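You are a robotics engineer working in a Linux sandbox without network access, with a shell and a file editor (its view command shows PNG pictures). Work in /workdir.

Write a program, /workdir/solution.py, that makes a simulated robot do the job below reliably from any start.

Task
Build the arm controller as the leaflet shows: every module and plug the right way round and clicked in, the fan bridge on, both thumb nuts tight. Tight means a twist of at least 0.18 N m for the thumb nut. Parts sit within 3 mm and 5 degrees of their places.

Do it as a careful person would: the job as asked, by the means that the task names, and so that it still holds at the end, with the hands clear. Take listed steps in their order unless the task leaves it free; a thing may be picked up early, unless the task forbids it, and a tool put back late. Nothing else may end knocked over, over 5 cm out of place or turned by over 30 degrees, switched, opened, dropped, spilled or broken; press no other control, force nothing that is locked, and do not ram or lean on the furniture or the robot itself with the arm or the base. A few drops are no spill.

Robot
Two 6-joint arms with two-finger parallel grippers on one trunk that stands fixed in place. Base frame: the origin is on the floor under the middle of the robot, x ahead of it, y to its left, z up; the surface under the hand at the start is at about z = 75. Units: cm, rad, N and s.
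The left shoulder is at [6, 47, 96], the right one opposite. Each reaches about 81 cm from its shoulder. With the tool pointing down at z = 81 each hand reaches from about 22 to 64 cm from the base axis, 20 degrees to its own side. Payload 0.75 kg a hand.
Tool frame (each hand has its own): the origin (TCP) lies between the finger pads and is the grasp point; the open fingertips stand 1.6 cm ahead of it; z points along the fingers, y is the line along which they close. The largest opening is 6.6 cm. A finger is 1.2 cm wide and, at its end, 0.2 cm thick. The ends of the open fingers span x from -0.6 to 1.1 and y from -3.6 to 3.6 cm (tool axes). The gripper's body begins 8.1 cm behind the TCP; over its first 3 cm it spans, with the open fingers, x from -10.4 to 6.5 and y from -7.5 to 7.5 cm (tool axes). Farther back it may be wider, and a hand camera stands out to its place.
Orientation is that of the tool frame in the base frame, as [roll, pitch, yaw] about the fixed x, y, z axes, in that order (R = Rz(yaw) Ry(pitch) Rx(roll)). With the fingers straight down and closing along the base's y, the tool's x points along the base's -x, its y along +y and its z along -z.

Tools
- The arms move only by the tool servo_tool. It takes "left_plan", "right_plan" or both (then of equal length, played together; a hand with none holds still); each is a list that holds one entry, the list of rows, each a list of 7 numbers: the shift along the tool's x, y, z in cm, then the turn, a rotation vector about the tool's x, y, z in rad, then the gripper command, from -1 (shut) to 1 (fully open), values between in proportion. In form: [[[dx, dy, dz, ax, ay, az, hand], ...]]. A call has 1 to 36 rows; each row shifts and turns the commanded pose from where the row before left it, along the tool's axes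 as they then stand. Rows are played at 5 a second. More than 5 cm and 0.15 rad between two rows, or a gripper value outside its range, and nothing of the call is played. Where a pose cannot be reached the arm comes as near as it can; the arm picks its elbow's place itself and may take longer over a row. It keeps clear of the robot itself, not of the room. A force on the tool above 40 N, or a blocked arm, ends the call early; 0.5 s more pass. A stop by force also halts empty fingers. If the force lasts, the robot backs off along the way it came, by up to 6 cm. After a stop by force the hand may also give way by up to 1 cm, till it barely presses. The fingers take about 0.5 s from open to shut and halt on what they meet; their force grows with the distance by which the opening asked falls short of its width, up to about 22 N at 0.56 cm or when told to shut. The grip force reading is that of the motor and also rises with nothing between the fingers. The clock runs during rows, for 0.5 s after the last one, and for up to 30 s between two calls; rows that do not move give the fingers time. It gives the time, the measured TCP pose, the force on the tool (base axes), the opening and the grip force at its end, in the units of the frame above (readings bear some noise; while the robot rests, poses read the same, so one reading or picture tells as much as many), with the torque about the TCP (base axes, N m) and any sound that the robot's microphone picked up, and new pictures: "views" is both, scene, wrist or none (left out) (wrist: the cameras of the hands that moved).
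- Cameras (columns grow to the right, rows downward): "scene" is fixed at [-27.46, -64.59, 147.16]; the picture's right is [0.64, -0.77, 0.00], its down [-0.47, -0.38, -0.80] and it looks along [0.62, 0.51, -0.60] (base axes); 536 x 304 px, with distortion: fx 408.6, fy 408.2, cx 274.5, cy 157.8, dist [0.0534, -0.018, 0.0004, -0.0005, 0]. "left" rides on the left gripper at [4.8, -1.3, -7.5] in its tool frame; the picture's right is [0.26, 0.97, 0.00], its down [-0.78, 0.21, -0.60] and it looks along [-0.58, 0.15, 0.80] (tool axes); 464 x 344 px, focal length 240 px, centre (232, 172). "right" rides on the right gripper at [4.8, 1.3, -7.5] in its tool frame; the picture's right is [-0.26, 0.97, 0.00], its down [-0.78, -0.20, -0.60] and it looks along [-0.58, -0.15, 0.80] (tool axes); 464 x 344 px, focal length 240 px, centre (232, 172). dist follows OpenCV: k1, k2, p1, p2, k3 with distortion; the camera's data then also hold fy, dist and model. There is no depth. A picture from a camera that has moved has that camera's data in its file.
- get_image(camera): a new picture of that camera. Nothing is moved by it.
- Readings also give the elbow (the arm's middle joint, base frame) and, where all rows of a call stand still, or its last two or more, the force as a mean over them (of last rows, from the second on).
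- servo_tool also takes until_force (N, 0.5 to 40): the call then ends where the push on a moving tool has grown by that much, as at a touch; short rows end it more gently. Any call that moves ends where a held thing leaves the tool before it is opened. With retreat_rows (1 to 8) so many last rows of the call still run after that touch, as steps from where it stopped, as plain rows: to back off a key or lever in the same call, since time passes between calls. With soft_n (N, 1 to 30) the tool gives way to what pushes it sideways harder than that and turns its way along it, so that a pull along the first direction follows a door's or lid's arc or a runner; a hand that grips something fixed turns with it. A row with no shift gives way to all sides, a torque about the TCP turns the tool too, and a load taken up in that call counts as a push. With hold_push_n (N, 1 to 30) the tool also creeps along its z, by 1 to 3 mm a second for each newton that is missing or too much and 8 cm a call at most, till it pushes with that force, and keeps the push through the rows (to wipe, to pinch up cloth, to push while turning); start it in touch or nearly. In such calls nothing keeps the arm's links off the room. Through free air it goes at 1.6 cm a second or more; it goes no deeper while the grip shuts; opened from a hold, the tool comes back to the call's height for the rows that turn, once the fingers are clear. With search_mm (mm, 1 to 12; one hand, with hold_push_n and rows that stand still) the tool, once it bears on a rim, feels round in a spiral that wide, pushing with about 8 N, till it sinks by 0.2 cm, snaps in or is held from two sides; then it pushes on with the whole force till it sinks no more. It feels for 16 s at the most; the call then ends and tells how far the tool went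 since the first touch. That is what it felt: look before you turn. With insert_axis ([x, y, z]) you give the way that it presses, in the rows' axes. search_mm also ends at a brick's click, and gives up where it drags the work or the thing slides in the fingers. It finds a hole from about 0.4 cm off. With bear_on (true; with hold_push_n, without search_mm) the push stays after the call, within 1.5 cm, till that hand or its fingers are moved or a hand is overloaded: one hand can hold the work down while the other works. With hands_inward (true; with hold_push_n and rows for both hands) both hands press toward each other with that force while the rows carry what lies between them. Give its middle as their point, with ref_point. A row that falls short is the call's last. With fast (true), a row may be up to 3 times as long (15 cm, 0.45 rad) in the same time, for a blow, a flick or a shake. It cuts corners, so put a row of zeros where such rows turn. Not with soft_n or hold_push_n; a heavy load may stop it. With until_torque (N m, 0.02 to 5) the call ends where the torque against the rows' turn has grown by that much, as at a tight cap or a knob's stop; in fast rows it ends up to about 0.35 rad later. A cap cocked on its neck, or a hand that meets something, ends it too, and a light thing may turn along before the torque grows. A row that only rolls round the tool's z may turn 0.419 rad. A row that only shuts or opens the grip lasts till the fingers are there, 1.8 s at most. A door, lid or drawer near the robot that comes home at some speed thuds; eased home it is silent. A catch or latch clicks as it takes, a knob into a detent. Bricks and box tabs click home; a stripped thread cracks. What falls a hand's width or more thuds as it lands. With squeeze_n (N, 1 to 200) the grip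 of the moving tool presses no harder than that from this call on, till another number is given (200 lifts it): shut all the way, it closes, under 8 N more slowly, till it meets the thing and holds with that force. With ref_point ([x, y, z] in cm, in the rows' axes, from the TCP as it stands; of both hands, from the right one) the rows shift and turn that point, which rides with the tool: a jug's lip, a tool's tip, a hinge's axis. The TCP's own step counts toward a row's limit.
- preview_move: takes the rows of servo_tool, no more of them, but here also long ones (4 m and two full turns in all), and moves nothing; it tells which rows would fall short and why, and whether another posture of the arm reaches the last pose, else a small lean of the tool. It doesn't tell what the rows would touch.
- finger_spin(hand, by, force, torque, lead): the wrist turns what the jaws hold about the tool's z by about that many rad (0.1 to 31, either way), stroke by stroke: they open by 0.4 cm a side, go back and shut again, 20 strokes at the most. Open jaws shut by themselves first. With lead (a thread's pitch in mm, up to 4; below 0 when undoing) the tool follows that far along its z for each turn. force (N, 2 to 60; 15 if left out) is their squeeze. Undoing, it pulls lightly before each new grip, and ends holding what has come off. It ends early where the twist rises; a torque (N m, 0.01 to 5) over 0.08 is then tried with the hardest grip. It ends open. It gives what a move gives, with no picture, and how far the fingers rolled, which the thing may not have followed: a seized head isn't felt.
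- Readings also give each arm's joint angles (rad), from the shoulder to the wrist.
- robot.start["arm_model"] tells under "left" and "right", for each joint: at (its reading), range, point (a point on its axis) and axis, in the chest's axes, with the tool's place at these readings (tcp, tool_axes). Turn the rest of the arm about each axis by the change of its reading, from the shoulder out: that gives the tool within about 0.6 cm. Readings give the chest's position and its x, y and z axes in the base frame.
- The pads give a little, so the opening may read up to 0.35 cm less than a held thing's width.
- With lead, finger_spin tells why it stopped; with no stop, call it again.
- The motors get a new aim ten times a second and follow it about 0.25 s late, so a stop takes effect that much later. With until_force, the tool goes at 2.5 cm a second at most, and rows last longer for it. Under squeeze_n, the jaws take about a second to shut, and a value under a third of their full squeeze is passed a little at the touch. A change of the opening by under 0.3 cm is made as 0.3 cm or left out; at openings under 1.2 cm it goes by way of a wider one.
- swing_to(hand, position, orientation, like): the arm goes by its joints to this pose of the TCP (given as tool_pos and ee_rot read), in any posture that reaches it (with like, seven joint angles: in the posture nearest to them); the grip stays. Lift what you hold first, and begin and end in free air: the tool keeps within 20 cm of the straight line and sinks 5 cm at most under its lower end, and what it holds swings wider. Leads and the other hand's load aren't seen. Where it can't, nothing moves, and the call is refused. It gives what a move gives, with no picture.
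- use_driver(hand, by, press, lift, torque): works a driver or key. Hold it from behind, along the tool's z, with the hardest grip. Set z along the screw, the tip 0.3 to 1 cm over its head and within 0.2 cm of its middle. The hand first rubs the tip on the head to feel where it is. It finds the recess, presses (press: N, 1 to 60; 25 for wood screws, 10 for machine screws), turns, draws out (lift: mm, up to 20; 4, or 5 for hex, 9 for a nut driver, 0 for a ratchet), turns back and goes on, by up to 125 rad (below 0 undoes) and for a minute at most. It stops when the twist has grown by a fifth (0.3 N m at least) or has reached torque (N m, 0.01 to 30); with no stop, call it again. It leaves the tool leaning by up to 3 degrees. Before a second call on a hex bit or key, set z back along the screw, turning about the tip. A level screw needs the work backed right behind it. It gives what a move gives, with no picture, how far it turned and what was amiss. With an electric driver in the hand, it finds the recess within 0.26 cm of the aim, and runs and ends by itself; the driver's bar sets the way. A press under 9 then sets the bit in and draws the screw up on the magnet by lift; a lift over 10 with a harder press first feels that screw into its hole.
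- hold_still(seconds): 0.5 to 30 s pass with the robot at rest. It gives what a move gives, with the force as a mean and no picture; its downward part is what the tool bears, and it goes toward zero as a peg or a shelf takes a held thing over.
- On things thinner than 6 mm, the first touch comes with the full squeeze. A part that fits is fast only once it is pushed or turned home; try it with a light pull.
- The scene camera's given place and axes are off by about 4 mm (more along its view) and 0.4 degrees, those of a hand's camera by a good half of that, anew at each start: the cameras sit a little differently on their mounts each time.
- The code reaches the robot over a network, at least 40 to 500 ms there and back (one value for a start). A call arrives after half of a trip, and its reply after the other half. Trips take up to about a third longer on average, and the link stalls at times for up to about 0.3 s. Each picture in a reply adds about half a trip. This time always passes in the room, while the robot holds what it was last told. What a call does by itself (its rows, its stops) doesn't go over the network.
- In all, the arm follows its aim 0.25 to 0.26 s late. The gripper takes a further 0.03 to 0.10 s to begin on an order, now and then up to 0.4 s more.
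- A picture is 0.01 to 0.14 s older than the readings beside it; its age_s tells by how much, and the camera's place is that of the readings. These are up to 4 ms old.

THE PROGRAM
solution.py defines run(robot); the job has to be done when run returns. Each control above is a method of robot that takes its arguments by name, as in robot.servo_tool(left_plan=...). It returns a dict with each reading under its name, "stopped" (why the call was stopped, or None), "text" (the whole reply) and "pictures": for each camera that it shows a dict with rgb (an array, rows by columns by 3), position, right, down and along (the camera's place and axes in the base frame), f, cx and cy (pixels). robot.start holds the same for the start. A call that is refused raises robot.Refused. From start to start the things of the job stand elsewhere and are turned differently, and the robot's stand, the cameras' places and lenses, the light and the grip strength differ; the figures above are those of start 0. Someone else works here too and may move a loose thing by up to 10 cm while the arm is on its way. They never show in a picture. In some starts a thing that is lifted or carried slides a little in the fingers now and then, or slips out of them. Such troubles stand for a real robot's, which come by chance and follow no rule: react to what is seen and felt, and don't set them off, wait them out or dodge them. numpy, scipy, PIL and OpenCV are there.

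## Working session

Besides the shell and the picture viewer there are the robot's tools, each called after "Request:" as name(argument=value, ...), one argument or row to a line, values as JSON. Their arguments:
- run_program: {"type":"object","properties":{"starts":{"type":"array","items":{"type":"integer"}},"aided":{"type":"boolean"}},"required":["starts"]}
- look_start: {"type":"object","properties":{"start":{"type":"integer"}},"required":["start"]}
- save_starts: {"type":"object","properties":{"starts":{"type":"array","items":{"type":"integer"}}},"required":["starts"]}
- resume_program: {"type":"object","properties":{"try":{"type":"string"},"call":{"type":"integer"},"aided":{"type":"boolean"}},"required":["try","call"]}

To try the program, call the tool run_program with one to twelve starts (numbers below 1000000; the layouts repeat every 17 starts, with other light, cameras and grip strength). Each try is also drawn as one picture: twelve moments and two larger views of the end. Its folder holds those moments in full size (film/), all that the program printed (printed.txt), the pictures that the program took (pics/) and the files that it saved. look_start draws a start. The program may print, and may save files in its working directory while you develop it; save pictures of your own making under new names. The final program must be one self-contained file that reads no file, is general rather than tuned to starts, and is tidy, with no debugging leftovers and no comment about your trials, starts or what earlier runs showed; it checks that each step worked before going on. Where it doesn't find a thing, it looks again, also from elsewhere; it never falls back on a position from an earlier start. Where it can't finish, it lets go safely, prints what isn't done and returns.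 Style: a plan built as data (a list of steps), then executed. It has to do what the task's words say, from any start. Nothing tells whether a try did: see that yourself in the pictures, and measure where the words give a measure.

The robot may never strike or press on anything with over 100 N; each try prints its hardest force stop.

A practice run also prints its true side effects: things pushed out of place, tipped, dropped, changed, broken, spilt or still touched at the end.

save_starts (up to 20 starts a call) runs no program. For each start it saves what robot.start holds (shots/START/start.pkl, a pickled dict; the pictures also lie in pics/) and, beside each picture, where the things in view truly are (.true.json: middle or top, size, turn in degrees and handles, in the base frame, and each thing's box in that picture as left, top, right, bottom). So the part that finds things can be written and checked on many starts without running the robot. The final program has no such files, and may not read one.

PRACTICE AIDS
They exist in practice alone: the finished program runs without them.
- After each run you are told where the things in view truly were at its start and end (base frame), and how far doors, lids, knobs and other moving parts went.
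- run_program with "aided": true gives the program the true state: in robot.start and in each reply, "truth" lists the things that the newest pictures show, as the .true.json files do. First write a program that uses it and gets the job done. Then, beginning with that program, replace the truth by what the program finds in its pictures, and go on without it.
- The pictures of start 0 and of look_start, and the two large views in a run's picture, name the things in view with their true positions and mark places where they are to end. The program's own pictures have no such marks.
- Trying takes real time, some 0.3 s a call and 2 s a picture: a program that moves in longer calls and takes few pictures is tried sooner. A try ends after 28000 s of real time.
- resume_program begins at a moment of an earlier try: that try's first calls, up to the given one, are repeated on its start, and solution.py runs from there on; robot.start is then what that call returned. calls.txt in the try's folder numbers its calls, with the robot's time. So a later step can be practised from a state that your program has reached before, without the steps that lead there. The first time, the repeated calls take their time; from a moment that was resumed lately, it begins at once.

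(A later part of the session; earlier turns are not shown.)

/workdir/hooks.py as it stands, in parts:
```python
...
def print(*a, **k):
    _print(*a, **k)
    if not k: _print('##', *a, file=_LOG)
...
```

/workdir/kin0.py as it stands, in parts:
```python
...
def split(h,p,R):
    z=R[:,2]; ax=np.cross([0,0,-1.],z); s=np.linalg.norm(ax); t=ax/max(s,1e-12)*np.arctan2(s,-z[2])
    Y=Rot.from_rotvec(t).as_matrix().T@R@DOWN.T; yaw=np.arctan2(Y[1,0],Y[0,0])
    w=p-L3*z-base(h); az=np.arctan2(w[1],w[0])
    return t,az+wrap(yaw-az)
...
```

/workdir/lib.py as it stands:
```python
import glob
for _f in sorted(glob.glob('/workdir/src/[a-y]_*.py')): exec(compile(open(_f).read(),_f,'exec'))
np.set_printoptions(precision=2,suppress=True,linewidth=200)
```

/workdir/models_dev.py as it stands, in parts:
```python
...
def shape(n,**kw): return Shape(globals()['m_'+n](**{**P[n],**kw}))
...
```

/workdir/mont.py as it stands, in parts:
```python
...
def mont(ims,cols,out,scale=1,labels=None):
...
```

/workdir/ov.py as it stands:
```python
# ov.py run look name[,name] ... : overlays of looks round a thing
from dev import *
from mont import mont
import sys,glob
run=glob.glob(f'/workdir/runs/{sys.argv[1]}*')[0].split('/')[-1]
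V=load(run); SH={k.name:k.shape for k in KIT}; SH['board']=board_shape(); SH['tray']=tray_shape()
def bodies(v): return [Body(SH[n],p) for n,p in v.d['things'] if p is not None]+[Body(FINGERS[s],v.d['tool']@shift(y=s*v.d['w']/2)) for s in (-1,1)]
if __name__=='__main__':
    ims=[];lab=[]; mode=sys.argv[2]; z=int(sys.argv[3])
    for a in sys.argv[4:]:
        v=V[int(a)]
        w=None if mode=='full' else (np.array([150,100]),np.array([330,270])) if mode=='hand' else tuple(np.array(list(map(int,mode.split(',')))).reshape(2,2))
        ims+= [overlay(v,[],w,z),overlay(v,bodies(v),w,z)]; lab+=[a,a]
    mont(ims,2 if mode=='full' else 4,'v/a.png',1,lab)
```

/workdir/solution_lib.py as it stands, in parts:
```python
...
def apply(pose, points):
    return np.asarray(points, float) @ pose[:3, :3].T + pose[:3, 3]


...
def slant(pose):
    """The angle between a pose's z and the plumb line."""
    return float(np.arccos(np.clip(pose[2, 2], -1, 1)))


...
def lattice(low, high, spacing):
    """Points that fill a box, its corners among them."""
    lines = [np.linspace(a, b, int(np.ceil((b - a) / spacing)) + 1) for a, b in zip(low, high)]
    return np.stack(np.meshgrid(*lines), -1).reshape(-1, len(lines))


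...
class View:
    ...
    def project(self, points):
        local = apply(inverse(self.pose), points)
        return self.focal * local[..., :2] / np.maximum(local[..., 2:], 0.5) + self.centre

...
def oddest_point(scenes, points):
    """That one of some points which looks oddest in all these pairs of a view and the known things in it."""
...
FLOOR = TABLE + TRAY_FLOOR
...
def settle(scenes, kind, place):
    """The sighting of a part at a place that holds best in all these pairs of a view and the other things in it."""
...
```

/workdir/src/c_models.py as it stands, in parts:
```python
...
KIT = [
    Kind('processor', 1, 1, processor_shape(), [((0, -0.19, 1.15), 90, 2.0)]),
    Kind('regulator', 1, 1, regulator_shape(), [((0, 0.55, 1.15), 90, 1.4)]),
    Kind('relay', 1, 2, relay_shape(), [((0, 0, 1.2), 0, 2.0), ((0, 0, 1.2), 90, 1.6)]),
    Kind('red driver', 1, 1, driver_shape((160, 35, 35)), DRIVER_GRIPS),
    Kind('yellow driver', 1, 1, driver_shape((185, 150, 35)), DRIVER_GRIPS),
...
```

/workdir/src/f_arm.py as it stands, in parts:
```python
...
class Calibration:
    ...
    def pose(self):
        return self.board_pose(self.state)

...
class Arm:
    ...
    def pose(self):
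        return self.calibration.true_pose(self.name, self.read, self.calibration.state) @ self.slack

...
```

```bash
cd /workdir && cat src/b_shape.py src/d_vision.py
```

```text
# ---------------------------------------------------------------- solids

def prism(colour, ring, z0, z1):
    ring = np.asarray(ring, float)
    return colour, np.c_[ring, np.full(len(ring), z0)], np.c_[ring, np.full(len(ring), z1)]


def box(colour, x, y, size_x, size_y, z0, z1, bevel=0.0):
    a, b = size_x / 2, size_y / 2
    half = [(a, b - bevel), (a - bevel, b), (bevel - a, b), (-a, b - bevel)] if bevel else [(a, b), (-a, b)]
    return prism(colour, np.r_[half, -np.array(half)] + (x, y), z0, z1)


def cylinder(colour, x, y, radius, z0, z1, sides=16, phase=0.0):
    angles = phase + np.arange(sides) * 2 * np.pi / sides
    return prism(colour, np.c_[x + radius * np.cos(angles), y + radius * np.sin(angles)], z0, z1)


def walls(colour, x, y, size_x, size_y, thickness, z0, z1):
    """Four walls round an opening of the given size."""
    t = thickness
    return ([box(colour, x + s * (size_x + t) / 2, y, t, size_y + 2 * t, z0, z1) for s in (-1, 1)]
            + [box(colour, x, y + s * (size_y + t) / 2, size_x, t, z0, z1) for s in (-1, 1)])


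class Shape:
    """Convex solids. Faces with one colour and one facing share a shade; colour None is not compared.

    Sheen is the colour that a polished thing takes on where it faces sideways.
    """

    def __init__(self, solids, sheen=None):
        points, self.faces, normals, self.shade_of, shades = [], [], [], [], {}
        for colour, low, high in solids:
            n, first = len(low), len(points)
            points += [*low, *high]
            rings = [n + np.arange(n), np.arange(n)[::-1]]
            if norm(high - low) > 0.05:
                rings += [np.array([i, (i + 1) % n, n + (i + 1) % n, n + i]) for i in range(n)]
            for ring in rings:
                corners = np.array([points[first + i] for i in ring])
                normal = np.cross(corners, np.roll(corners, -1, 0)).sum(0)
                normal /= norm(normal)
                level = abs(normal[2]) > 0.7
                facing = 'level' if level else round(np.arctan2(normal[1], normal[0]) * 4 / np.pi + 0.01) % 8
                self.faces.append(first + ring)
                normals.append(normal)
                self.shade_of.append(shades.setdefault((colour, facing), len(shades)) if colour else -1)
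        self.points, self.normals = np.array(points), np.array(normals)
        self.boxes = np.array([(np.vstack(rings).min(0), np.vstack(rings).max(0)) for _, *rings in solids])
        self.low, self.high = self.points.min(0), self.points.max(0)
        self.middle, self.radius = (self.low + self.high) / 2, norm(self.high - self.low) / 2
        self.anchors = np.array([ring[0] for ring in self.faces])
        self.colours = np.array([colour for colour, _ in shades]).reshape(-1, 3)
        self.side_colours = np.minimum(self.colours, sheen) if sheen else 0.7 * self.colours
        self.facings = self.normals[[self.shade_of.index(i) for i in range(len(shades))]]
        self.waist = max(self.boxes, key=lambda box: np.prod((box[1] - box[0])[:2])).mean(0)

    def shades(self, pose):
        """The usual shades under light from above."""
        return self.side_colours + (self.colours - self.side_colours) * np.abs(self.facings @ pose[2, :3])[:, None]

    def resting(self, pose):
        """This pose shifted so that the middle is over the origin and the lowest point at its height."""
        return shift(*-apply(pose, self.middle)[:2], -apply(pose, self.points)[:, 2].min()) @ pose


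# ---------------------------------------------------------------- vision: draw the models, compare, correct

SOFTNESS, COARSE = 0.65, 1.2                      # blur in pixels: of a lens, and for coarse searches
Body = namedtuple('Body', 'shape pose')
Fit = namedtuple('Fit', 'motion doubt agreement')


def blur(image, sigma):
    return cv2.GaussianBlur(image, (0, 0), sigma, borderType=cv2.BORDER_REPLICATE)


def grow(mask, radius):
    return cv2.dilate(mask.astype(np.uint8), np.ones((2 * radius + 1,) * 2, np.uint8)) > 0


def sample(image, pixels):
    pixels = np.ascontiguousarray(pixels[:, None], np.float32)
    return cv2.remap(image, pixels, None, cv2.INTER_CUBIC, borderMode=cv2.BORDER_REPLICATE)[:, 0]


def edge_band(image, sigma):
    return blur(image, sigma) - blur(image, 2 * sigma + 1.5)


def contrast(image):
    root = np.sqrt(image + 8)
    return blur(root, COARSE) - blur(root, 4 * COARSE)


def white_balance(rgb):
    """The gains that give the table, which is the bright grey that fills most of a picture, its usual colour."""
    colours = blur(rgb.astype(np.float32), 1.5).reshape(-1, 3) + 1
    colours = colours[colours.mean(1) >= np.median(colours.mean(1))]
    hues, grey = np.log(colours / colours.mean(1, keepdims=True)), np.zeros(3)
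    for reach in (0.3, 0.2, 0.12, 0.08):
        distances = np.linalg.norm(hues - grey, axis=1)
        alike = distances <= max(reach, distances.min())
        grey = np.median(hues[alike], 0)
    return np.float32(TABLE_GREY / np.median(colours[alike], 0))


class View:
    """A picture of a hand camera with the pose that the camera is believed to have had."""

    def __init__(self, picture, pose, gains=1.0):
        self.image = picture['rgb'].astype(np.float32) * gains
        self.focal, self.centre = picture['f'], np.array([picture['cx'], picture['cy']]) - 0.5
        self.size = np.array(self.image.shape[1::-1])
        self.pose, self.contrast = pose, contrast(self.image)

    def project(self, points):
        local = apply(inverse(self.pose), points)
        return self.focal * local[..., :2] / np.maximum(local[..., 2:], 0.5) + self.centre

    def flow(self, origin, motion, points):
        """How the pixels of points, given in the axes of origin, change with the six parts of a motion there."""
        here, *near = (self.project(apply(origin @ from_vector(motion + step), points)) for step in 1e-4 * np.eye(7, 6, -1))
        return (np.stack(near, -1) - here[..., None]) * 1e4

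    def rays(self, pixels):
        flat = (np.asarray(pixels, float) - self.centre) / self.focal
        return np.concatenate([flat, np.ones_like(flat[..., :1])], -1) @ self.pose[:3, :3].T

    def on_plane(self, pixels, height):
        rays = self.rays(pixels)
        return self.pose[:3, 3] + rays * (height - self.pose[2, 3]) / np.minimum(rays[..., 2:], -1e-3)

    def window(self, bodies, margin):
        """The part of the picture round these bodies, as (low corner, high corner); None if out of sight."""
        pixels = np.vstack([self.project(apply(body.pose, body.shape.points)) for body in bodies])
        low = np.maximum(pixels.min(0) - margin, 0).astype(int)
        high = np.minimum(pixels.max(0) + margin, self.size).astype(int)
        return (low, high) if (high - low).min() > margin + 4 else None

    def crop(self, window):
        (u0, v0), (u1, v1) = window
        return self.image[v0:v1, u0:u1]


class Drawing:
    """The bodies as a view would show them in a window, finer than its pixels."""

    def __init__(self, view, bodies, window, fine=2):
        low, high = window
        self.window, self.fine = window, fine
        self.width, self.height = high - low
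        xs, ys = (((np.arange(n * fine) + 0.5) / fine - 0.5 + low[i] - view.centre[i]).astype(np.float32)
                  / np.float32(view.focal) for i, n in enumerate(high - low))
        near = np.zeros((len(ys), len(xs)), np.float32)
        label = np.zeros(near.shape, np.int16)
        shades, self.owners = [np.zeros((1, 3))], [None]
        to_camera = inverse(view.pose)
        for body in bodies:
            if self._draw(body.shape, to_camera @ body.pose, len(self.owners), xs, ys, near, label):
                shades.append(body.shape.shades(body.pose))
                self.owners += [body] * len(shades[-1])
        self.shades = np.vstack(shades).astype(np.float32)
        count = self.width * self.height
        cells = label.reshape(self.height, fine, self.width, fine).transpose(0, 2, 1, 3).reshape(count, -1)
        self.cover = sparse.csr_matrix((np.full(cells.size, fine ** -2, np.float32), cells.ravel(),
                                        np.arange(count + 1) * fine ** 2), shape=(count, len(self.shades)))
        self.known = (cells.min(1) > 0).reshape(self.height, self.width)
        self.label, self.near = label[fine // 2::fine, fine // 2::fine], near[fine // 2::fine, fine // 2::fine]

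    @staticmethod
    def _draw(shape, pose, first, xs, ys, near, label):
        points = apply(pose, shape.points)
        flat = points[:, :2] / np.maximum(points[:, 2:], 1e-3)
        columns, rows = np.searchsorted(xs, flat[:, 0]), np.searchsorted(ys, flat[:, 1])
        if columns.min() == columns.max() or rows.min() == rows.max():
            return False
        normals = shape.normals @ pose[:3, :3].T
        offsets = (normals * points[shape.anchors]).sum(1)
        for face in np.flatnonzero(offsets < -1e-3):
            ring = shape.faces[face]
            c0, c1, r0, r1 = columns[ring].min(), columns[ring].max(), rows[ring].min(), rows[ring].max()
            if c0 == c1 or r0 == r1:
                continue
            x, y = xs[c0:c1], ys[r0:r1, None]
            p, q = points[ring].T, points[np.roll(ring, 1)].T
            a, b, c = p[1] * q[2] - p[2] * q[1], p[2] * q[0] - p[0] * q[2], p[0] * q[1] - p[1] * q[0]
            limits = (-(b * y + c) / np.where(a == 0, 1e-12, a)).astype(np.float32)
            inside = ((x >= limits[:, a >= 0].max(1, keepdims=True, initial=-9))
                      & (x <= limits[:, a < 0].min(1, keepdims=True, initial=9)))
            slope = (normals[face] / offsets[face]).astype(np.float32)
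            nearness = slope[0] * x + (slope[1] * y + slope[2])
            inside &= nearness > near[r0:r1, c0:c1]
            np.copyto(near[r0:r1, c0:c1], nearness, where=inside)
            label[r0:r1, c0:c1][inside] = first + shape.shade_of[face] if shape.shade_of[face] >= 0 else 0
        return True

    def mask(self, bodies):
        return np.array([any(owner is body for body in bodies) for owner in self.owners])[self.label]

    def paint(self, shades):
        return (self.cover @ shades).reshape(self.height, self.width, 3)

    def best_shades(self, image, softness, stiffness):
        """The shades that best explain the image, held near the usual ones by stiffness."""
        usable = (~grow(~self.known, 2)).astype(np.float32)[..., None]
        areas = (self.cover.T @ usable.ravel())[:, None]
        gain = ((image * usable).sum((0, 1)) + 1) / ((self.paint(self.shades) * usable).sum((0, 1)) + 1)
        usual = self.shades * np.clip(gain, 0.5, 1.8).astype(np.float32)
        shades = usual.copy()
        for _ in range(8):
            rest = blur((image - blur(self.paint(shades), softness)) * usable, softness)
            shades += 1.4 * (self.cover.T @ rest.reshape(-1, 3) + stiffness * (usual - shades)) / (areas + stiffness)
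        return shades


def align(view, others, movers, origin, doubt, total, scales):
    """Move the movers as one rigid thing, beginning with the motion total, till their drawing lies on the picture.

    The motion is counted along and about the axes of origin; doubt is the covariance expected of those six.
    The fit holds the motion, the covariance that is left and how well the edges agree (0 to 1).
    """
    spread = np.linalg.cholesky(doubt + 1e-12 * np.eye(6))
    for scale in scales:
        motion = origin @ from_vector(total) @ inverse(origin)
        moved = [Body(body.shape, motion @ body.pose) for body in movers]
        window = view.window(moved, int(6 + 4 * scale))
        if window is None:
            return Fit(np.eye(4), doubt, 0.0)
        drawing = Drawing(view, others + moved, window, 2 if scale > 1 or np.prod(window[1] - window[0]) > 30000 else 3)
        image = view.crop(window)
        model = blur(drawing.paint(drawing.best_shades(image, SOFTNESS, 6.0 * scale ** 3)), SOFTNESS)
        hidden = grow(~drawing.known, 2)
        model[hidden] = image[hidden]
        seen, wanted = edge_band(image, scale), edge_band(model, scale)
        slopes = np.stack([cv2.Scharr(wanted, -1, 1, 0), cv2.Scharr(wanted, -1, 0, 1)], -1) / 32
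        strength = blur((slopes ** 2).sum((2, 3)), scale + 0.5)
        kernel = np.ones((2 * int(1.5 + scale) + 1,) * 2, np.uint8)
        own = drawing.mask(moved)
        own_near = cv2.dilate(drawing.near * own, kernel)
        chosen = ((own_near > cv2.dilate(drawing.near * ~own, kernel)) & ~grow(hidden, int(scale))
                  & (strength > (1.5 / scale) ** 2))
        chosen[:2], chosen[-2:], chosen[:, :2], chosen[:, -2:] = False, False, False, False
        rows, columns = np.nonzero(chosen)
        if len(rows) < 40:
            return Fit(np.eye(4), doubt, 0.0)
        stride = len(rows) // 12000 + 1
        rows, columns = rows[::stride], columns[::stride]
        pixels = np.c_[columns, rows] + window[0]
        points = view.pose[:3, 3] + view.rays(pixels) / own_near[rows, columns, None]
        points = apply(inverse(motion @ origin), points)
        flow = view.flow(origin, total, points) @ spread
        noise = np.sqrt((1.5 / scale) ** 2 + (0.35 * scale) ** 2 * strength[rows, columns])[:, None]
        jacobian = (slopes[rows, columns] @ flow / noise[..., None]).reshape(-1, 6)
        wanted = wanted[rows, columns] / noise
        for _ in range(8):
            found = sample(seen, view.project(apply(origin @ from_vector(total), points)) - window[0]) / noise
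            errors = found - wanted
            weights = np.repeat(1 / (1 + (errors ** 2).sum(1) / 3), 3) * stride / (250 * scale)
            covariance = np.linalg.inv(jacobian.T @ (jacobian * weights[:, None]) + np.eye(6))
            total = total - spread @ covariance @ (jacobian.T @ (weights * errors.ravel()) + np.linalg.solve(spread, total))
    found = np.clip(found, -4, 4)
    return Fit(origin @ from_vector(total) @ inverse(origin), spread @ covariance @ spread.T,
               float((found * wanted).sum() / (norm(found) * norm(wanted) + 1e-9)))


def matches(view, others, movers, reach, halo=3):
    """How well the movers, drawn in their usual colours, match the picture at each shift up to reach pixels."""
    window = view.window(movers, halo + 3)
    drawing = window and Drawing(view, others + movers, window, 1)
    mask = window and (grow(drawing.mask(movers), halo) & ~grow(~drawing.known, 2)).astype(np.float32)
    if not window or mask.sum() < 60:
        return np.zeros((2 * reach + 1,) * 2)
    known = drawing.known.astype(np.float32)[..., None]
    model = drawing.paint(drawing.shades)
    model = contrast(np.where(known > 0, model, blur(model * known, 3) / (blur(known, 3)[..., None] + 1e-3))) * mask[..., None]
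    area = cv2.copyMakeBorder(view.contrast, *[reach] * 4, cv2.BORDER_CONSTANT)
    area = area[window[0][1]:window[1][1] + 2 * reach, window[0][0]:window[1][0] + 2 * reach]
    energy = np.maximum(cv2.matchTemplate((area ** 2).sum(2), mask, cv2.TM_CCORR), 0)
    return cv2.matchTemplate(area, model, cv2.TM_CCORR) / np.sqrt((energy + 0.02 * mask.sum()) * (model ** 2).sum() + 1e-6)


def search(view, others, movers, origin, doubt):
    """The likeliest motion among those that only shift the movers in the picture, and how well they then match."""
    window = view.window(movers, 0)
    if window is None:
        return np.zeros(6), 0.0
    middle = view.on_plane(np.mean(window, 0), apply(movers[0].pose, movers[0].shape.middle)[2])
    flow = view.flow(origin, np.zeros(6), apply(inverse(origin), middle))
    scatter = flow @ doubt @ flow.T + np.eye(2)
    reach = int(min(3 * np.sqrt(np.linalg.eigvalsh(scatter)[1]), 90))
    shifts = np.mgrid[-reach:reach + 1, -reach:reach + 1][::-1].reshape(2, -1)
    scores = matches(view, others, movers, reach).ravel()
    best = np.argmax(scores - 0.01 * (shifts * np.linalg.solve(scatter, shifts)).sum(0))
    return doubt @ flow.T @ np.linalg.solve(scatter, shifts[:, best]), float(scores[best])


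def locate(view, others, movers, origin, doubt, scales=(2.0, 1.2, 0.7, 0.7)):
    return align(view, others, movers, origin, doubt, search(view, others, movers, origin, doubt)[0], scales)


def tint(colours):
    """The mean hue of some colours, as a point whose distance from grey is their saturation."""
    red, green, blue = colours.T
    return (np.stack([red - green, (red + green) / 2 - blue]) / (colours.mean(1) + 10)).mean(1)


def appraise(view, others, body):
    """The share of a body that is in plain sight, and how far its tint is from what glare could make of the usual one."""
    window = view.window([body], 2)
    if window is None:
        return 0.0, 0.0
    drawing = Drawing(view, others + [body], window, 1)
    own = drawing.mask([body])
    whole = cv2.contourArea(cv2.convexHull(view.project(apply(body.pose, body.shape.points)).astype(np.float32)))
    inner = ~grow(~own, 1)
    if inner.sum() < 10:
        return 0.0, 0.0
    seen, usual = tint(view.crop(window)[inner]), tint(drawing.paint(drawing.shades)[inner])
    return own.sum() / whole, norm(seen - usual * np.clip(seen @ usual / (usual @ usual + 1e-6), 0.35, 1.3))


def oddness(view, bodies, window=None):
    """How much each pixel differs from the drawing, in hue more than in brightness; and that drawing."""
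    window = window or (np.zeros(2, int), view.size)
    drawing, image = Drawing(view, bodies, window, 1), view.crop(window)
    model = blur(drawing.paint(drawing.best_shades(image, SOFTNESS, 50.0)), SOFTNESS)
    gap = (np.sqrt(image + 8) - np.sqrt(np.maximum(model, 0) + 8)) * ~grow(~drawing.known, 3)[..., None]
    gap -= 0.6 * gap.mean(2, keepdims=True)
    return np.linalg.norm(blur(gap, 1.0), axis=2), drawing


def explained(view, others, body):
    """The share of the oddness at a body's place that goes when it is drawn there."""
    window = view.window([body], 16)
    if window is None:
        return 0.0
    before, (after, drawing) = oddness(view, others, window)[0], oddness(view, others + [body], window)
    own = drawing.mask([body])
    return max(float(1 - (after[own].sum() + 1) / (before[own].sum() + 1)), -0.2)


def oddest_point(scenes, points):
    """That one of some points which looks oddest in all these pairs of a view and the known things in it."""
    oddities = 0.0
    for view, bodies in scenes:
        width = 0.6 * view.focal / norm(points.mean(0) - view.pose[:3, 3])
        oddities += np.log(sample(blur(np.minimum(oddness(view, bodies)[0], 4), width), view.project(points)) + 0.3)
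    return points[np.argmax(oddities / len(scenes) - 0.01 * ((points - points.mean(0))[:, :2] ** 2).sum(1))]


def odd_spots(view, bodies):
    """The pixels round which the picture differs most from the drawing, the oddest first."""
    odd, drawing = oddness(view, bodies)
    odd = blur(odd, 4.0) * ~grow(~drawing.known, 3)
    rows, columns = np.nonzero((odd >= cv2.dilate(odd, np.ones((15, 15), np.uint8))) & (odd > 1.5))
    return np.c_[columns, rows][np.argsort(-odd[rows, columns])]


def camera_offset(views):
    """How far a camera lies from its given place on the hand, by the fingers' outlines in (view, opening) pairs."""
    offset = np.zeros(3)
    greys = [blur(view.image.mean(2), 0.7) for view, _ in views]
    for reach in (22, 16, 10, 6, 3, 2):
        steps = np.arange(-reach, reach + 0.1, 0.25)
        slopes, gaps = [], []
        for (view, opening), grey in zip(views, greys):
            for side in (-1, 1):
                edges = (FINGER_EDGES + (0, opening / 2, 0)) * (1, side, 1) - offset
                inside = view.project(edges.mean((0, 1)))
                for edge, count in zip(edges, (5, 24, 24)):
                    points = np.linspace(*edge, count)
                    pixels = view.project(points)
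                    normal = (pixels[-1] - pixels[0])[::-1] * (-1, 1)
                    normal *= np.sign(normal @ (pixels[0] - inside)) / norm(normal)
                    line = (pixels[:, None] + steps[:, None] * normal).reshape(-1, 2)
                    rise = 4 * np.gradient(sample(grey, line).reshape(count, -1), axis=1)
                    rise *= sample(grey, line - 2 * normal).reshape(count, -1) < 75
                    clear = rise.max(1) > 10
                    gaps.append(steps[rise.argmax(1)][clear])
                    slopes.append(np.stack([(view.project(points - 0.01 * axis) - pixels) @ normal / 0.01
                                            for axis in np.eye(3)], 1)[clear])
        slopes, gaps, change = np.vstack(slopes), np.concatenate(gaps), np.zeros(3)
        for _ in range(10):
            weighted = slopes.T / np.sqrt(1 + ((gaps - slopes @ change) / 0.5) ** 2)
            change = np.linalg.solve(weighted @ slopes + 4 * np.eye(3), weighted @ gaps - 4 * offset)
        offset += change
    return offset
```

```bash
cd /workdir && export OMP_NUM_THREADS=1 && cat dev.py mont.py && python3 ov.py 040_start365 full 1 74 75 77 80
```

```text
from lib import *
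import pickle,time,copy
def overlay(v,bodies,window=None,z=2,gamma=0.7):
    if window is None: window=(np.array([0,0]),v.size)
    im=cv2.resize((255*(v.crop(window)/255.)**gamma).astype(np.uint8),None,fx=z,fy=z,interpolation=cv2.INTER_CUBIC)
    w=View.__new__(View); w.__dict__.update(v.__dict__); w.focal=v.focal*z; w.centre=(v.centre+.5)*z-.5
    D=Drawing(w,bodies,(window[0]*z,window[1]*z),1); L=np.where(D.near>0,D.label,-1)
    e=np.zeros(L.shape,bool); e[1:]|=L[1:]!=L[:-1]; e[:,1:]|=L[:,1:]!=L[:,:-1]
    im[e]=(im[e]*0.45+np.array([255,0,255])*0.55).astype(np.uint8)
    return im
def vec(T): v=to_vector(T); return np.r_[v[:3]*10,np.degrees(v[3:])]
def load(run):
    out=[]
    import glob
    files=[f for f in sorted(glob.glob(f'/workdir/runs/{run}/pics/*.png'),key=lambda f:int(f.split('/')[-1].split('_')[0])) if '/000_' not in f]
    for d,f in zip(pickle.load(open(f'/workdir/runs/{run}/log.pkl','rb')),files):
        if 'rgb' not in d: d['rgb']=cv2.imread(f)[...,::-1]
        v=View(dict(rgb=d['rgb'],f=d['f'],cx=d['c'][0]+.5,cy=d['c'][1]+.5),d['pose']); v.d=d; out.append(v)
    return out
import cv2,numpy as np,pickle
def mont(ims,cols,out,scale=1,labels=None):
    ims=[cv2.resize(np.ascontiguousarray(i),None,fx=scale,fy=scale,interpolation=cv2.INTER_CUBIC) for i in ims]
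    if labels:
        for i,l in zip(ims,labels): cv2.putText(i,str(l),(4,16),0,0.55,(255,0,255),2)
    H=max(i.shape[0] for i in ims);W=max(i.shape[1] for i in ims)
    ims=[np.pad(i,((0,H-i.shape[0]),(0,W-i.shape[1]),(0,0))) for i in ims]
    while len(ims)%cols: ims.append(ims[0]*0)
    cv2.imwrite(out,np.vstack([np.hstack(ims[i:i+cols]) for i in range(0,len(ims),cols)])[...,::-1])
```

View /workdir/v/a.png

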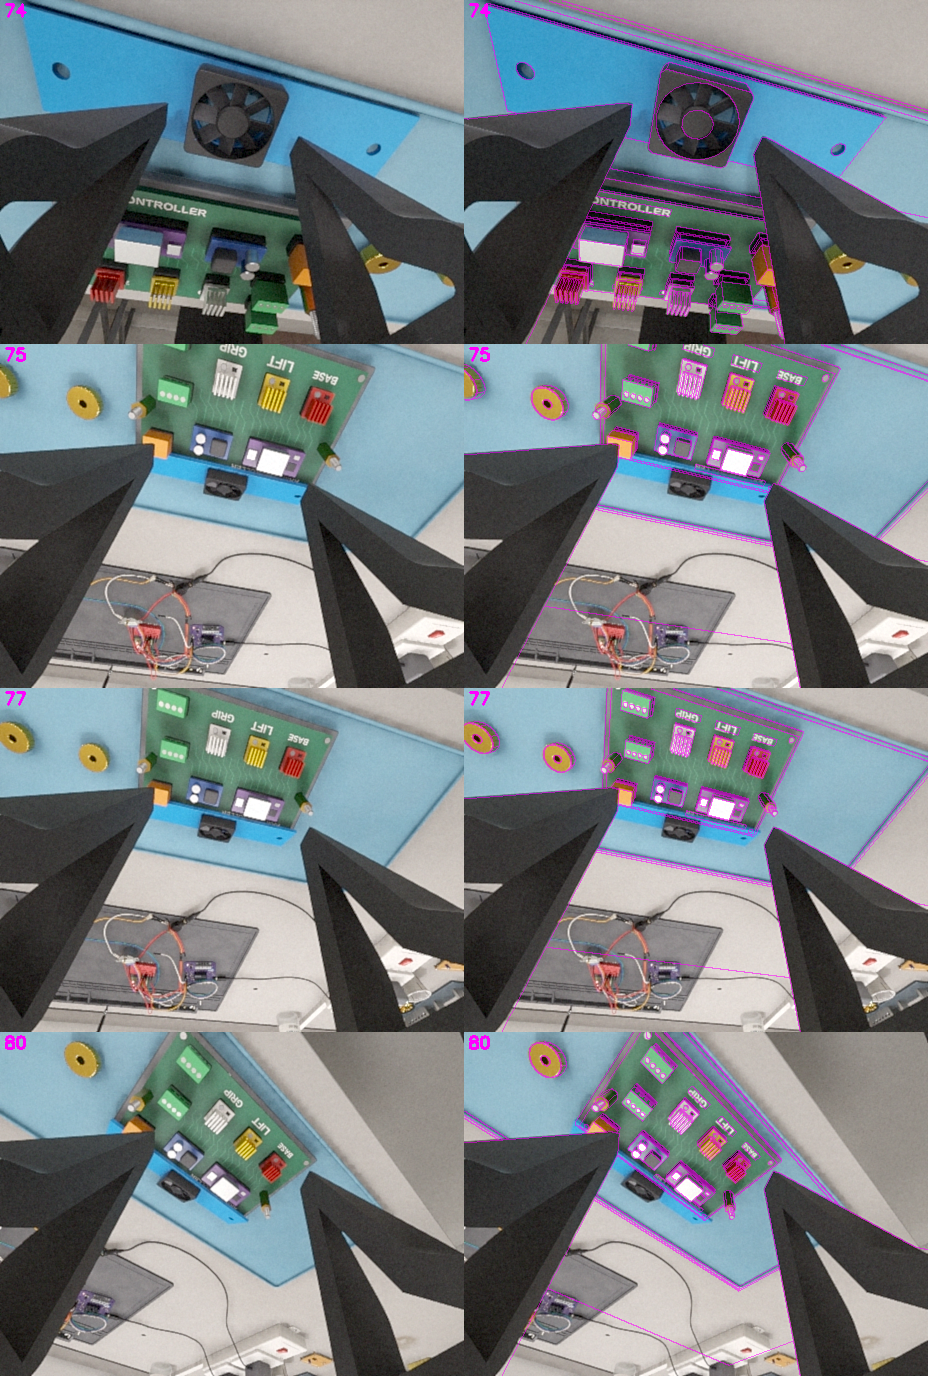

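```bash
cd /workdir && export OMP_NUM_THREADS=1 && cat lib.py && cat > t32.py <<'EOF'
from ov import *
import time
kind=next(k for k in KIT if k.name=='fan bridge')
for looks in ((75,76,80),(76,78,81)):
    scenes=[(V[i],[b for b in bodies(V[i]) if b.shape is not kind.shape]) for i in looks]
    m=oddest_point(scenes,np.r_[45.0,10.5,FLOOR]+lattice((-3,-3,0),(3,3,6.5),.25)); print('oddest',m)
    t=time.time(); s=settle(scenes,kind,(m[0],m[1],np.clip(FLOOR,m[2]-1.5,m[2]-.4)))
    print('%.2f'%s.score,apply(s.pose,kind.shape.middle),s.pose[:3,2],slant(s.pose),time.time()-t)
EOF
python3 t32.py 040_start365
```

```text
import glob
for _f in sorted(glob.glob('/workdir/src/[a-y]_*.py')): exec(compile(open(_f).read(),_f,'exec'))
np.set_printoptions(precision=2,suppress=True,linewidth=200)
oddest [45.   10.25 76.15]
0.87 [44.13  9.92 77.33] [0.57 0.   0.82] 0.6117301295075265 70.49855589866638
oddest [45.   10.   76.15]
0.87 [44.16  9.91 77.36] [0.57 0.   0.82] 0.608639323726416 65.81307101249695
```

```bash
cd /workdir && export OMP_NUM_THREADS=1 && cat > t33.py <<'EOF'
from ov import *
# top-down mosaic at table height in the tray's axes
ims=[]
for i in map(int,sys.argv[2:]):
    v=V[i]; T=dict(v.d['things'])['tray'] if dict(v.d['things'])['tray'] is not None else dict(V[-1].d['things'])['tray']
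    xs,ys=np.meshgrid(np.arange(25,-25,-.125),np.arange(30,-30,-.125),indexing='ij')
    P=np.stack([xs+T[0,3],ys+T[1,3],np.full_like(xs,75.)],-1)
    px=v.project(P.reshape(-1,3)).reshape(*xs.shape,2).astype(np.float32)
    im=cv2.remap(v.image,px,None,cv2.INTER_LINEAR).clip(0,255).astype(np.uint8)
    for x in (-15,-12,-10.45): r=int((25-x)*8); im[r,::3]=(255,0,0)
    ims.append(im)
mont(ims,2,'v/a.png',1,sys.argv[2:])
EOF
python3 t33.py 040_start365 2 80 && cp v/a.png v/b.png && python3 t33.py 040_start369 1 2 && python3 -c "
import cv2,numpy as np
cv2.imwrite('v/a.png',np.vstack([cv2.imread('v/b.png'),cv2.imread('v/a.png')]))"; grep -h "spot" runs/03[689]*/log.txt runs/040*/log.txt | sed -E 's/ +/ /g' | awk '{print}' | cut -c1-70 | sort | uniq | awk -F'spot' '{print $2}' | cut -c1-7 | sort | uniq -c | head -40
```

```text
      3  [ 42.9
      1  [ 43. 
      1  [ 43.1
      2  [ 47.0
      3  [ 47.9
      1  [ 48.1
      1  [ 48.5
      2  [ 48.6
      1  [ 48.7
      2  [ 49.3
      1  [ 49.4
      1  [26.23
      1  [26.35
      2  [26.38
      1  [26.39
      1  [26.41
      2  [27. -
      5  [27.01
      2  [27.02
      1  [27.04
      1  [27.15
      2  [27.17
      2  [27.32
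      2  [27.34
      2  [27.35
      1  [27.8 
      1  [29.32
      2  [29.38
      2  [29.41
      1  [29.5 
      2  [29.51
      2  [29.52
      1  [29.55
      1  [30.44
      1  [30.45
      1  [30.49
      1  [30.52
      1  [30.53
      1  [30.59
      1  [30.63
```

View /workdir/v/a.png

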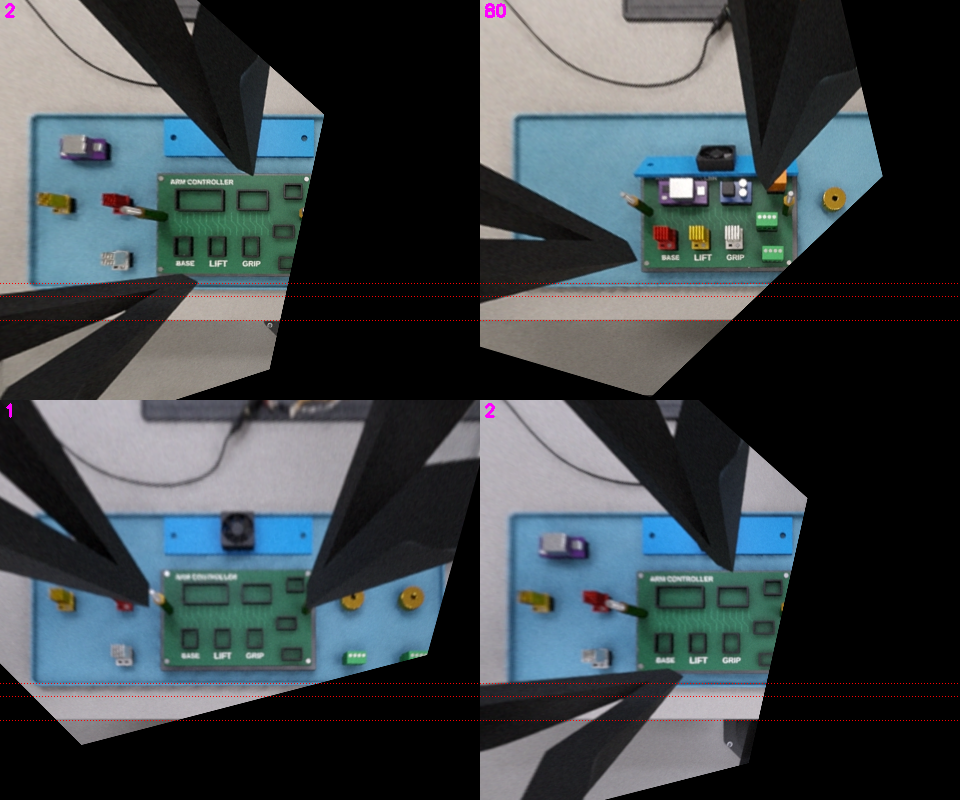

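```bash
cd /workdir && cat > t34.py <<'EOF'
import glob,re,sys,numpy as np
BX={0:37.7,2:37.7,1:42.7,4:42.7,3:32.7,5:27.7,6:32.7,10:32.7,14:32.7,7:32.7,8:37.7,11:37.7,15:37.7,9:32.7,13:32.7,12:42.7,16:42.7}
for run in sorted(sum((glob.glob('runs/'+p+'*') for p in sys.argv[1:]),[])):
    try: L=[re.sub(' +',' ',l.strip()) for l in open(run+'/log.txt')]
    except OSError: continue
    s=int(run.split('start')[1].split('_')[0]); tx=BX[s%17]+2.8
    for i,l in enumerate(L):
        if l.startswith('route') and 'spot' in l:
            x,y=map(float,re.findall(r'-?\d+\.?\d*',l.split('spot')[1])[:2])
            if x-tx<-10: print(run[5:],'%.1f'%(x-tx),l[:70],'| next:',L[i+1][:50])
EOF
python3 t34.py 03 040
```

```text
031_start16 -14.2 route regulator 25.4 right spot [31.28 -1.87] up [-0.98 0.06 0.21] 0.8 | next: pick regulator right across [ 0. -1. 0.] tilt 0.30
031_start16 -14.1 route regulator 24.1 right spot [31.35 -1.87] up [-0.97 0.05 0.23] 0.8 | next: pick regulator right across [ 0. -1. -0.] tilt 0.3
031_start16 -14.2 route regulator 29.7 right spot [31.34 -1.87] up [-0.99 0.01 0.12] 0.4 | next: pick regulator right across [-0. -1. -0.] tilt 0.3
031_start16 -14.1 route regulator 28.9 right spot [31.35 -1.87] up [-0.99 0.02 0.13] 0.4 | next: pick regulator right across [ 0. -1. -0.] tilt 0.3
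031_start16 -14.2 route regulator 24.1 right spot [31.34 -1.86] up [-0.98 0.06 0.21] 0.9 | next: pick regulator right across [-0. -1. -0.] tilt 0.3
031_start16 -14.2 route regulator 24.3 right spot [31.34 -1.86] up [-0.98 0.03 0.18] 0.7 | next: pick regulator right across [-0. -1. -0.] tilt 0.3
031_start16 -14.2 route regulator 24.6 right spot [31.33 -1.86] up [-0.98 0.07 0.2 ] 0.7 | next: pick regulator right across [ 0. -1. -0.] tilt 0.3
031_start16 -14.2 route regulator 23.8 right spot [31.33 -1.85] up [-0.97 0.05 0.23] 0.8 | next: pick regulator right across [ 0. -1. 0.] tilt 0.30
031_start16 -14.2 route regulator 23.9 right spot [31.34 -1.85] up [-0.97 0.06 0.22] 0.8 | next: pick regulator right across [-0. -1. -0.] tilt 0.3
031_start16 -14.2 route regulator 25.4 right spot [31.32 -1.85] up [-0.98 0.05 0.19] 0.7 | next: pick regulator right across [-0. -1. -0.] tilt 0.3
031_start16 -14.2 route regulator 24.5 right spot [31.32 -1.85] up [-0.98 0.06 0.18] 0.7 | next: pick regulator right across [-0. -1. -0.] tilt 0.3
031_start16 -14.2 route regulator 30.5 right spot [31.33 -1.87] up [-1. 0. 0.06] 0.4s | next: pick regulator right across [ 0. -1. -0.] tilt 0.3
031_start16 -14.2 route regulator 25.4 right spot [31.32 -1.85] up [-0.98 0.03 0.18] 0.8 | next: pick regulator right across [ 0. -1. -0.] tilt 0.3
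031_start16 -14.2 route regulator 24.3 right spot [31.29 -1.85] up [-0.98 0.05 0.19] 0.7 | next: pick regulator right across [ 0. -1. -0.] tilt 0.3
031_start16 -14.2 route regulator 25.5 right spot [31.26 -1.85] up [-0.98 0.05 0.17] 0.7 | next: pick regulator right across [ 0. -1. -0.] tilt 0.3
031_start16 -14.2 route regulator 25.5 right spot [31.27 -1.86] up [-0.99 0.04 0.16] 0.7 | next: pick regulator right across [-0. -1. 0.] tilt 0.30
031_start16 -14.2 route regulator 25.6 right spot [31.26 -1.85] up [-0.98 0.04 0.18] 0.8 | next: pick regulator right across [ 0. -1. 0.] tilt 0.30
031_start16 -14.9 route regulator 24.6 right spot [30.64 -1.52] up [-0.98 0.05 0.17] 0.7 | next: pick regulator right across [-0. 1. 0.] tilt -0.30
032_start18 -12.7 route regulator 20.2 right spot [32.78 -1.39] up [0. 0. 1.] 0.5s | next: pick regulator right across [ 1. -0. 0.] tilt 0.36
032_start18 -14.4 route fan bridge 23.0 left spot [31.15 10.54] up [-0. 0. 1.] 0.5s | next: pick fan bridge left across [0. 1. 0.] tilt -0.00 
032_start21 -13.7 route thumb nut 14.5 right spot [31.82 -3.2 ] up [0. 0. 1.] 1.8s | next: route thumb nut 2.9 left 0.6s
032_start28 -13.0 route thumb nut 14.3 right spot [27.51 -4.72] up [0. 0. 1.] 1.9s | next: route thumb nut 1.6 left 0.7s
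032_start29 -13.3 route thumb nut 14.6 right spot [32.18 -2.34] up [0. 0. 1.] 1.7s | next: route thumb nut 13.5 right spot [32.18 -2.34] up [
032_start29 -13.3 route thumb nut 13.5 right spot [32.18 -2.34] up [0. 0. 1.] 1.9s | next: pick thumb nut right across [-0.7 -0.7 0. ] tilt -
032_start29 -14.8 route thumb nut 14.0 right spot [30.67 2.14] up [0. 0. 1.] 1.9s | next: route thumb nut 1.5 left 0.6s
036_start208 -13.6 route thumb nut 13.3 right spot [31.85 -1.68] up [0. 0. 1.] 0.8s | next: route thumb nut 2.8 left 0.7s
036_start256 -14.2 route thumb nut 14.1 right spot [31.25 -3.2 ] up [0. 0. 1.] 0.8s | next: route thumb nut 3.0 left 0.7s
036_start34 -13.5 route thumb nut 13.9 right spot [27. -4.08] up [0. 0. 1.] 1.0s | next: route thumb nut 13.0 right spot [27. -4.08] up [0.
036_start34 -13.5 route thumb nut 13.0 right spot [27. -4.08] up [0. 0. 1.] 1.3s | next: pick thumb nut right across [ 1. -0. 0.] tilt 0.00
036_start34 -13.5 route thumb nut 12.8 right spot [27.02 0.42] up [0. 0. 1.] 1.8s | next: route thumb nut 1.3 left 0.6s
036_start46 -13.3 route thumb nut 13.7 right spot [32.17 -2.32] up [0. 0. 1.] 1.3s | next: route thumb nut 13.0 right spot [32.17 -2.32] up [
036_start46 -13.3 route thumb nut 13.0 right spot [32.17 -2.32] up [0. 0. 1.] 1.4s | next: pick thumb nut right across [ 1. -0. 0.] tilt -0.0
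036_start46 -14.9 route thumb nut 13.3 right spot [30.63 2.18] up [0. 0. 1.] 0.8s | next: route thumb nut 1.3 left 0.7s
036_start46 -13.4 route thumb nut 35.6 right spot [32.15 -2.31] up [0. 0. 1.] 1.0s | next: route thumb nut 6.9 left spot [45.6 17.21] up [-0.
036_start46 -13.3 route thumb nut 13.8 right spot [32.17 -2.3 ] up [0. 0. 1.] 0.8s | next: route thumb nut 0.3 left 0.4s
036_start50 -14.2 route thumb nut 14.6 right spot [31.26 -2.17] up [0. 0. 1.] 1.0s | next: route thumb nut 13.0 right spot [32.76 -2.17] up [
036_start50 -12.7 route thumb nut 13.0 right spot [32.76 -2.17] up [0. 0. 1.] 1.1s | next: pick thumb nut right across [ 1. -0. 0.] tilt 0.00
036_start50 -14.3 route thumb nut 14.0 right spot [31.22 2.32] up [0. 0. 1.] 0.8s | next: route thumb nut 1.3 left 0.7s
038_start306 -13.5 route thumb nut 14.2 right spot [27.01 -1.09] up [0. 0. 1.] 0.8s | next: route thumb nut 13.0 right spot [27.01 -1.09] up [
038_start306 -13.5 route thumb nut 13.0 right spot [27.01 -1.09] up [0. 0. 1.] 1.0s | next: pick thumb nut right across [ 1. -0. 0.] tilt 0.00
038_start306 -13.5 route thumb nut 13.1 right spot [27.02 3.4 ] up [0. 0. 1.] 0.8s | next: route thumb nut 1.3 left 0.7s
038_start306 -13.5 route thumb nut 13.7 right spot [27.01 -4.1 ] up [0. 0. 1.] 0.8s | next: route thumb nut inf None 2.3s
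038_start307 -14.6 route thumb nut 13.6 right spot [30.95 -3.34] up [0. 0. 1.] 1.1s | next: route thumb nut 3.2 left 0.4s
038_start310 -13.6 route thumb nut 13.5 right spot [31.93 -3.32] up [0. 0. 1.] 1.0s | next: route thumb nut 2.8 left 0.7s
038_start318 -13.5 route thumb nut 14.1 right spot [32.05 -2.35] up [0. 0. 1.] 0.8s | next: route thumb nut 13.0 right spot [32.05 -2.35] up [
038_start318 -13.5 route thumb nut 13.0 right spot [32.05 -2.35] up [0. 0. 1.] 1.0s | next: pick thumb nut right across [ 1. -0. 0.] tilt 0.00
038_start318 -15.0 route thumb nut 13.2 right spot [30.53 2.15] up [0. 0. 1.] 0.8s | next: route thumb nut 1.3 left 0.7s
038_start322 -14.1 route thumb nut 14.6 right spot [31.37 -2.19] up [0. 0. 1.] 0.9s | next: route thumb nut 13.0 right spot [32.87 -2.18] up [
038_start322 -12.6 route thumb nut 13.0 right spot [32.87 -2.18] up [0. 0. 1.] 1.0s | next: pick thumb nut right across [ 1. -0. 0.] tilt 0.00
038_start322 -14.2 route thumb nut 14.3 right spot [31.33 2.31] up [0. 0. 1.] 0.8s | next: route thumb nut 1.3 left 0.6s
039_start340 -13.5 route thumb nut 14.2 right spot [27.01 3.33] up [0. 0. 1.] 0.8s | next: route thumb nut 13.1 right spot [27.01 3.33] up [0
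039_start340 -13.5 route thumb nut 13.1 right spot [27.01 3.33] up [0. 0. 1.] 1.2s | next: pick thumb nut right across [ 1. -0. 0.] tilt 0.00
039_start340 -13.5 route thumb nut 17.1 right spot [27.04 7.82] up [0. 0. 1.] 0.8s | next: route thumb nut 1.3 left 0.5s
039_start341 -13.1 route thumb nut 13.2 right spot [32.41 -1.75] up [0. 0. 1.] 0.7s | next: route thumb nut 2.9 left 0.5s
039_start342 -13.2 route thumb nut 13.9 right spot [27.34 -4.1 ] up [0. 0. 1.] 0.6s | next: route thumb nut 13.0 right spot [27.34 -4.1 ] up [
039_start342 -13.2 route thumb nut 13.0 right spot [27.34 -4.1 ] up [0. 0. 1.] 0.8s | next: pick thumb nut right across [ 1. -0. 0.] tilt 0.00
039_start342 -13.2 route thumb nut 13.0 right spot [27.32 0.39] up [0. 0. 1.] 0.6s | next: route thumb nut 1.3 left 0.5s
039_start344 -13.5 route thumb nut 13.4 right spot [32.02 -1.7 ] up [0. 0. 1.] 0.7s | next: route thumb nut 2.7 left 0.5s
039_start352 -13.4 route thumb nut 14.1 right spot [32.12 -2.07] up [0. 0. 1.] 0.8s | next: route thumb nut 13.0 right spot [32.12 -2.07] up [
039_start352 -13.4 route thumb nut 13.0 right spot [32.12 -2.07] up [0. 0. 1.] 0.9s | next: pick thumb nut right across [ 1. -0. 0.] tilt 0.00
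039_start352 -14.9 route thumb nut 13.7 right spot [30.59 2.41] up [0. 0. 1.] 0.7s | next: route thumb nut 1.3 left 0.5s
039_start356 -12.8 route thumb nut 14.0 right spot [32.75 -2.27] up [0. 0. 1.] 1.0s | next: route thumb nut 13.0 right spot [32.75 -2.27] up [
039_start356 -12.8 route thumb nut 13.0 right spot [32.75 -2.27] up [0. 0. 1.] 1.2s | next: pick thumb nut right across [ 1. -0. 0.] tilt 0.00
039_start356 -14.3 route thumb nut 13.7 right spot [31.21 2.22] up [0. 0. 1.] 1.1s | next: route thumb nut 1.3 left 0.5s
040_start357 -13.3 route thumb nut 13.9 right spot [27.17 -4. ] up [0. 0. 1.] 1.6s | next: route thumb nut 13.0 right spot [27.17 -4. ] up [0
040_start357 -13.3 route thumb nut 13.0 right spot [27.17 -4. ] up [0. 0. 1.] 2.1s | next: pick thumb nut right across [ 1. -0. 0.] tilt 0.00
040_start357 -13.4 route thumb nut 13.0 right spot [27.15 0.5 ] up [0. 0. 1.] 1.6s | next: route thumb nut 1.3 left 0.5s
040_start358 -12.8 route thumb nut 13.0 right spot [32.7 -1.67] up [0. 0. 1.] 0.8s | next: route thumb nut 2.9 left 0.5s
040_start359 -13.1 route thumb nut 14.2 right spot [27.35 -4.09] up [0. 0. 1.] 0.7s | next: route thumb nut 13.0 right spot [27.35 -4.09] up [
040_start359 -13.1 route thumb nut 13.0 right spot [27.35 -4.09] up [0. 0. 1.] 0.9s | next: pick thumb nut right across [ 1. -0. 0.] tilt 0.00
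040_start359 -13.2 route thumb nut 13.0 right spot [27.32 0.41] up [0. 0. 1.] 0.7s | next: route thumb nut 1.3 left 0.5s
040_start361 -13.7 route thumb nut 12.8 right spot [31.81 -3.19] up [0. 0. 1.] 0.6s | next: route thumb nut 2.3 left 0.5s
040_start369 -13.4 route thumb nut 13.9 right spot [32.1 -2.2] up [0. 0. 1.] 1.1s | next: route thumb nut 13.0 right spot [32.1 -2.2] up [0.
040_start369 -13.4 route thumb nut 13.0 right spot [32.1 -2.2] up [0. 0. 1.] 1.3s | next: pick thumb nut right across [ 1. -0. 0.] tilt 0.00
040_start369 -15.0 route thumb nut 13.2 right spot [30.52 2.27] up [0. 0. 1.] 0.8s | next: route thumb nut 1.3 left 0.6s
```

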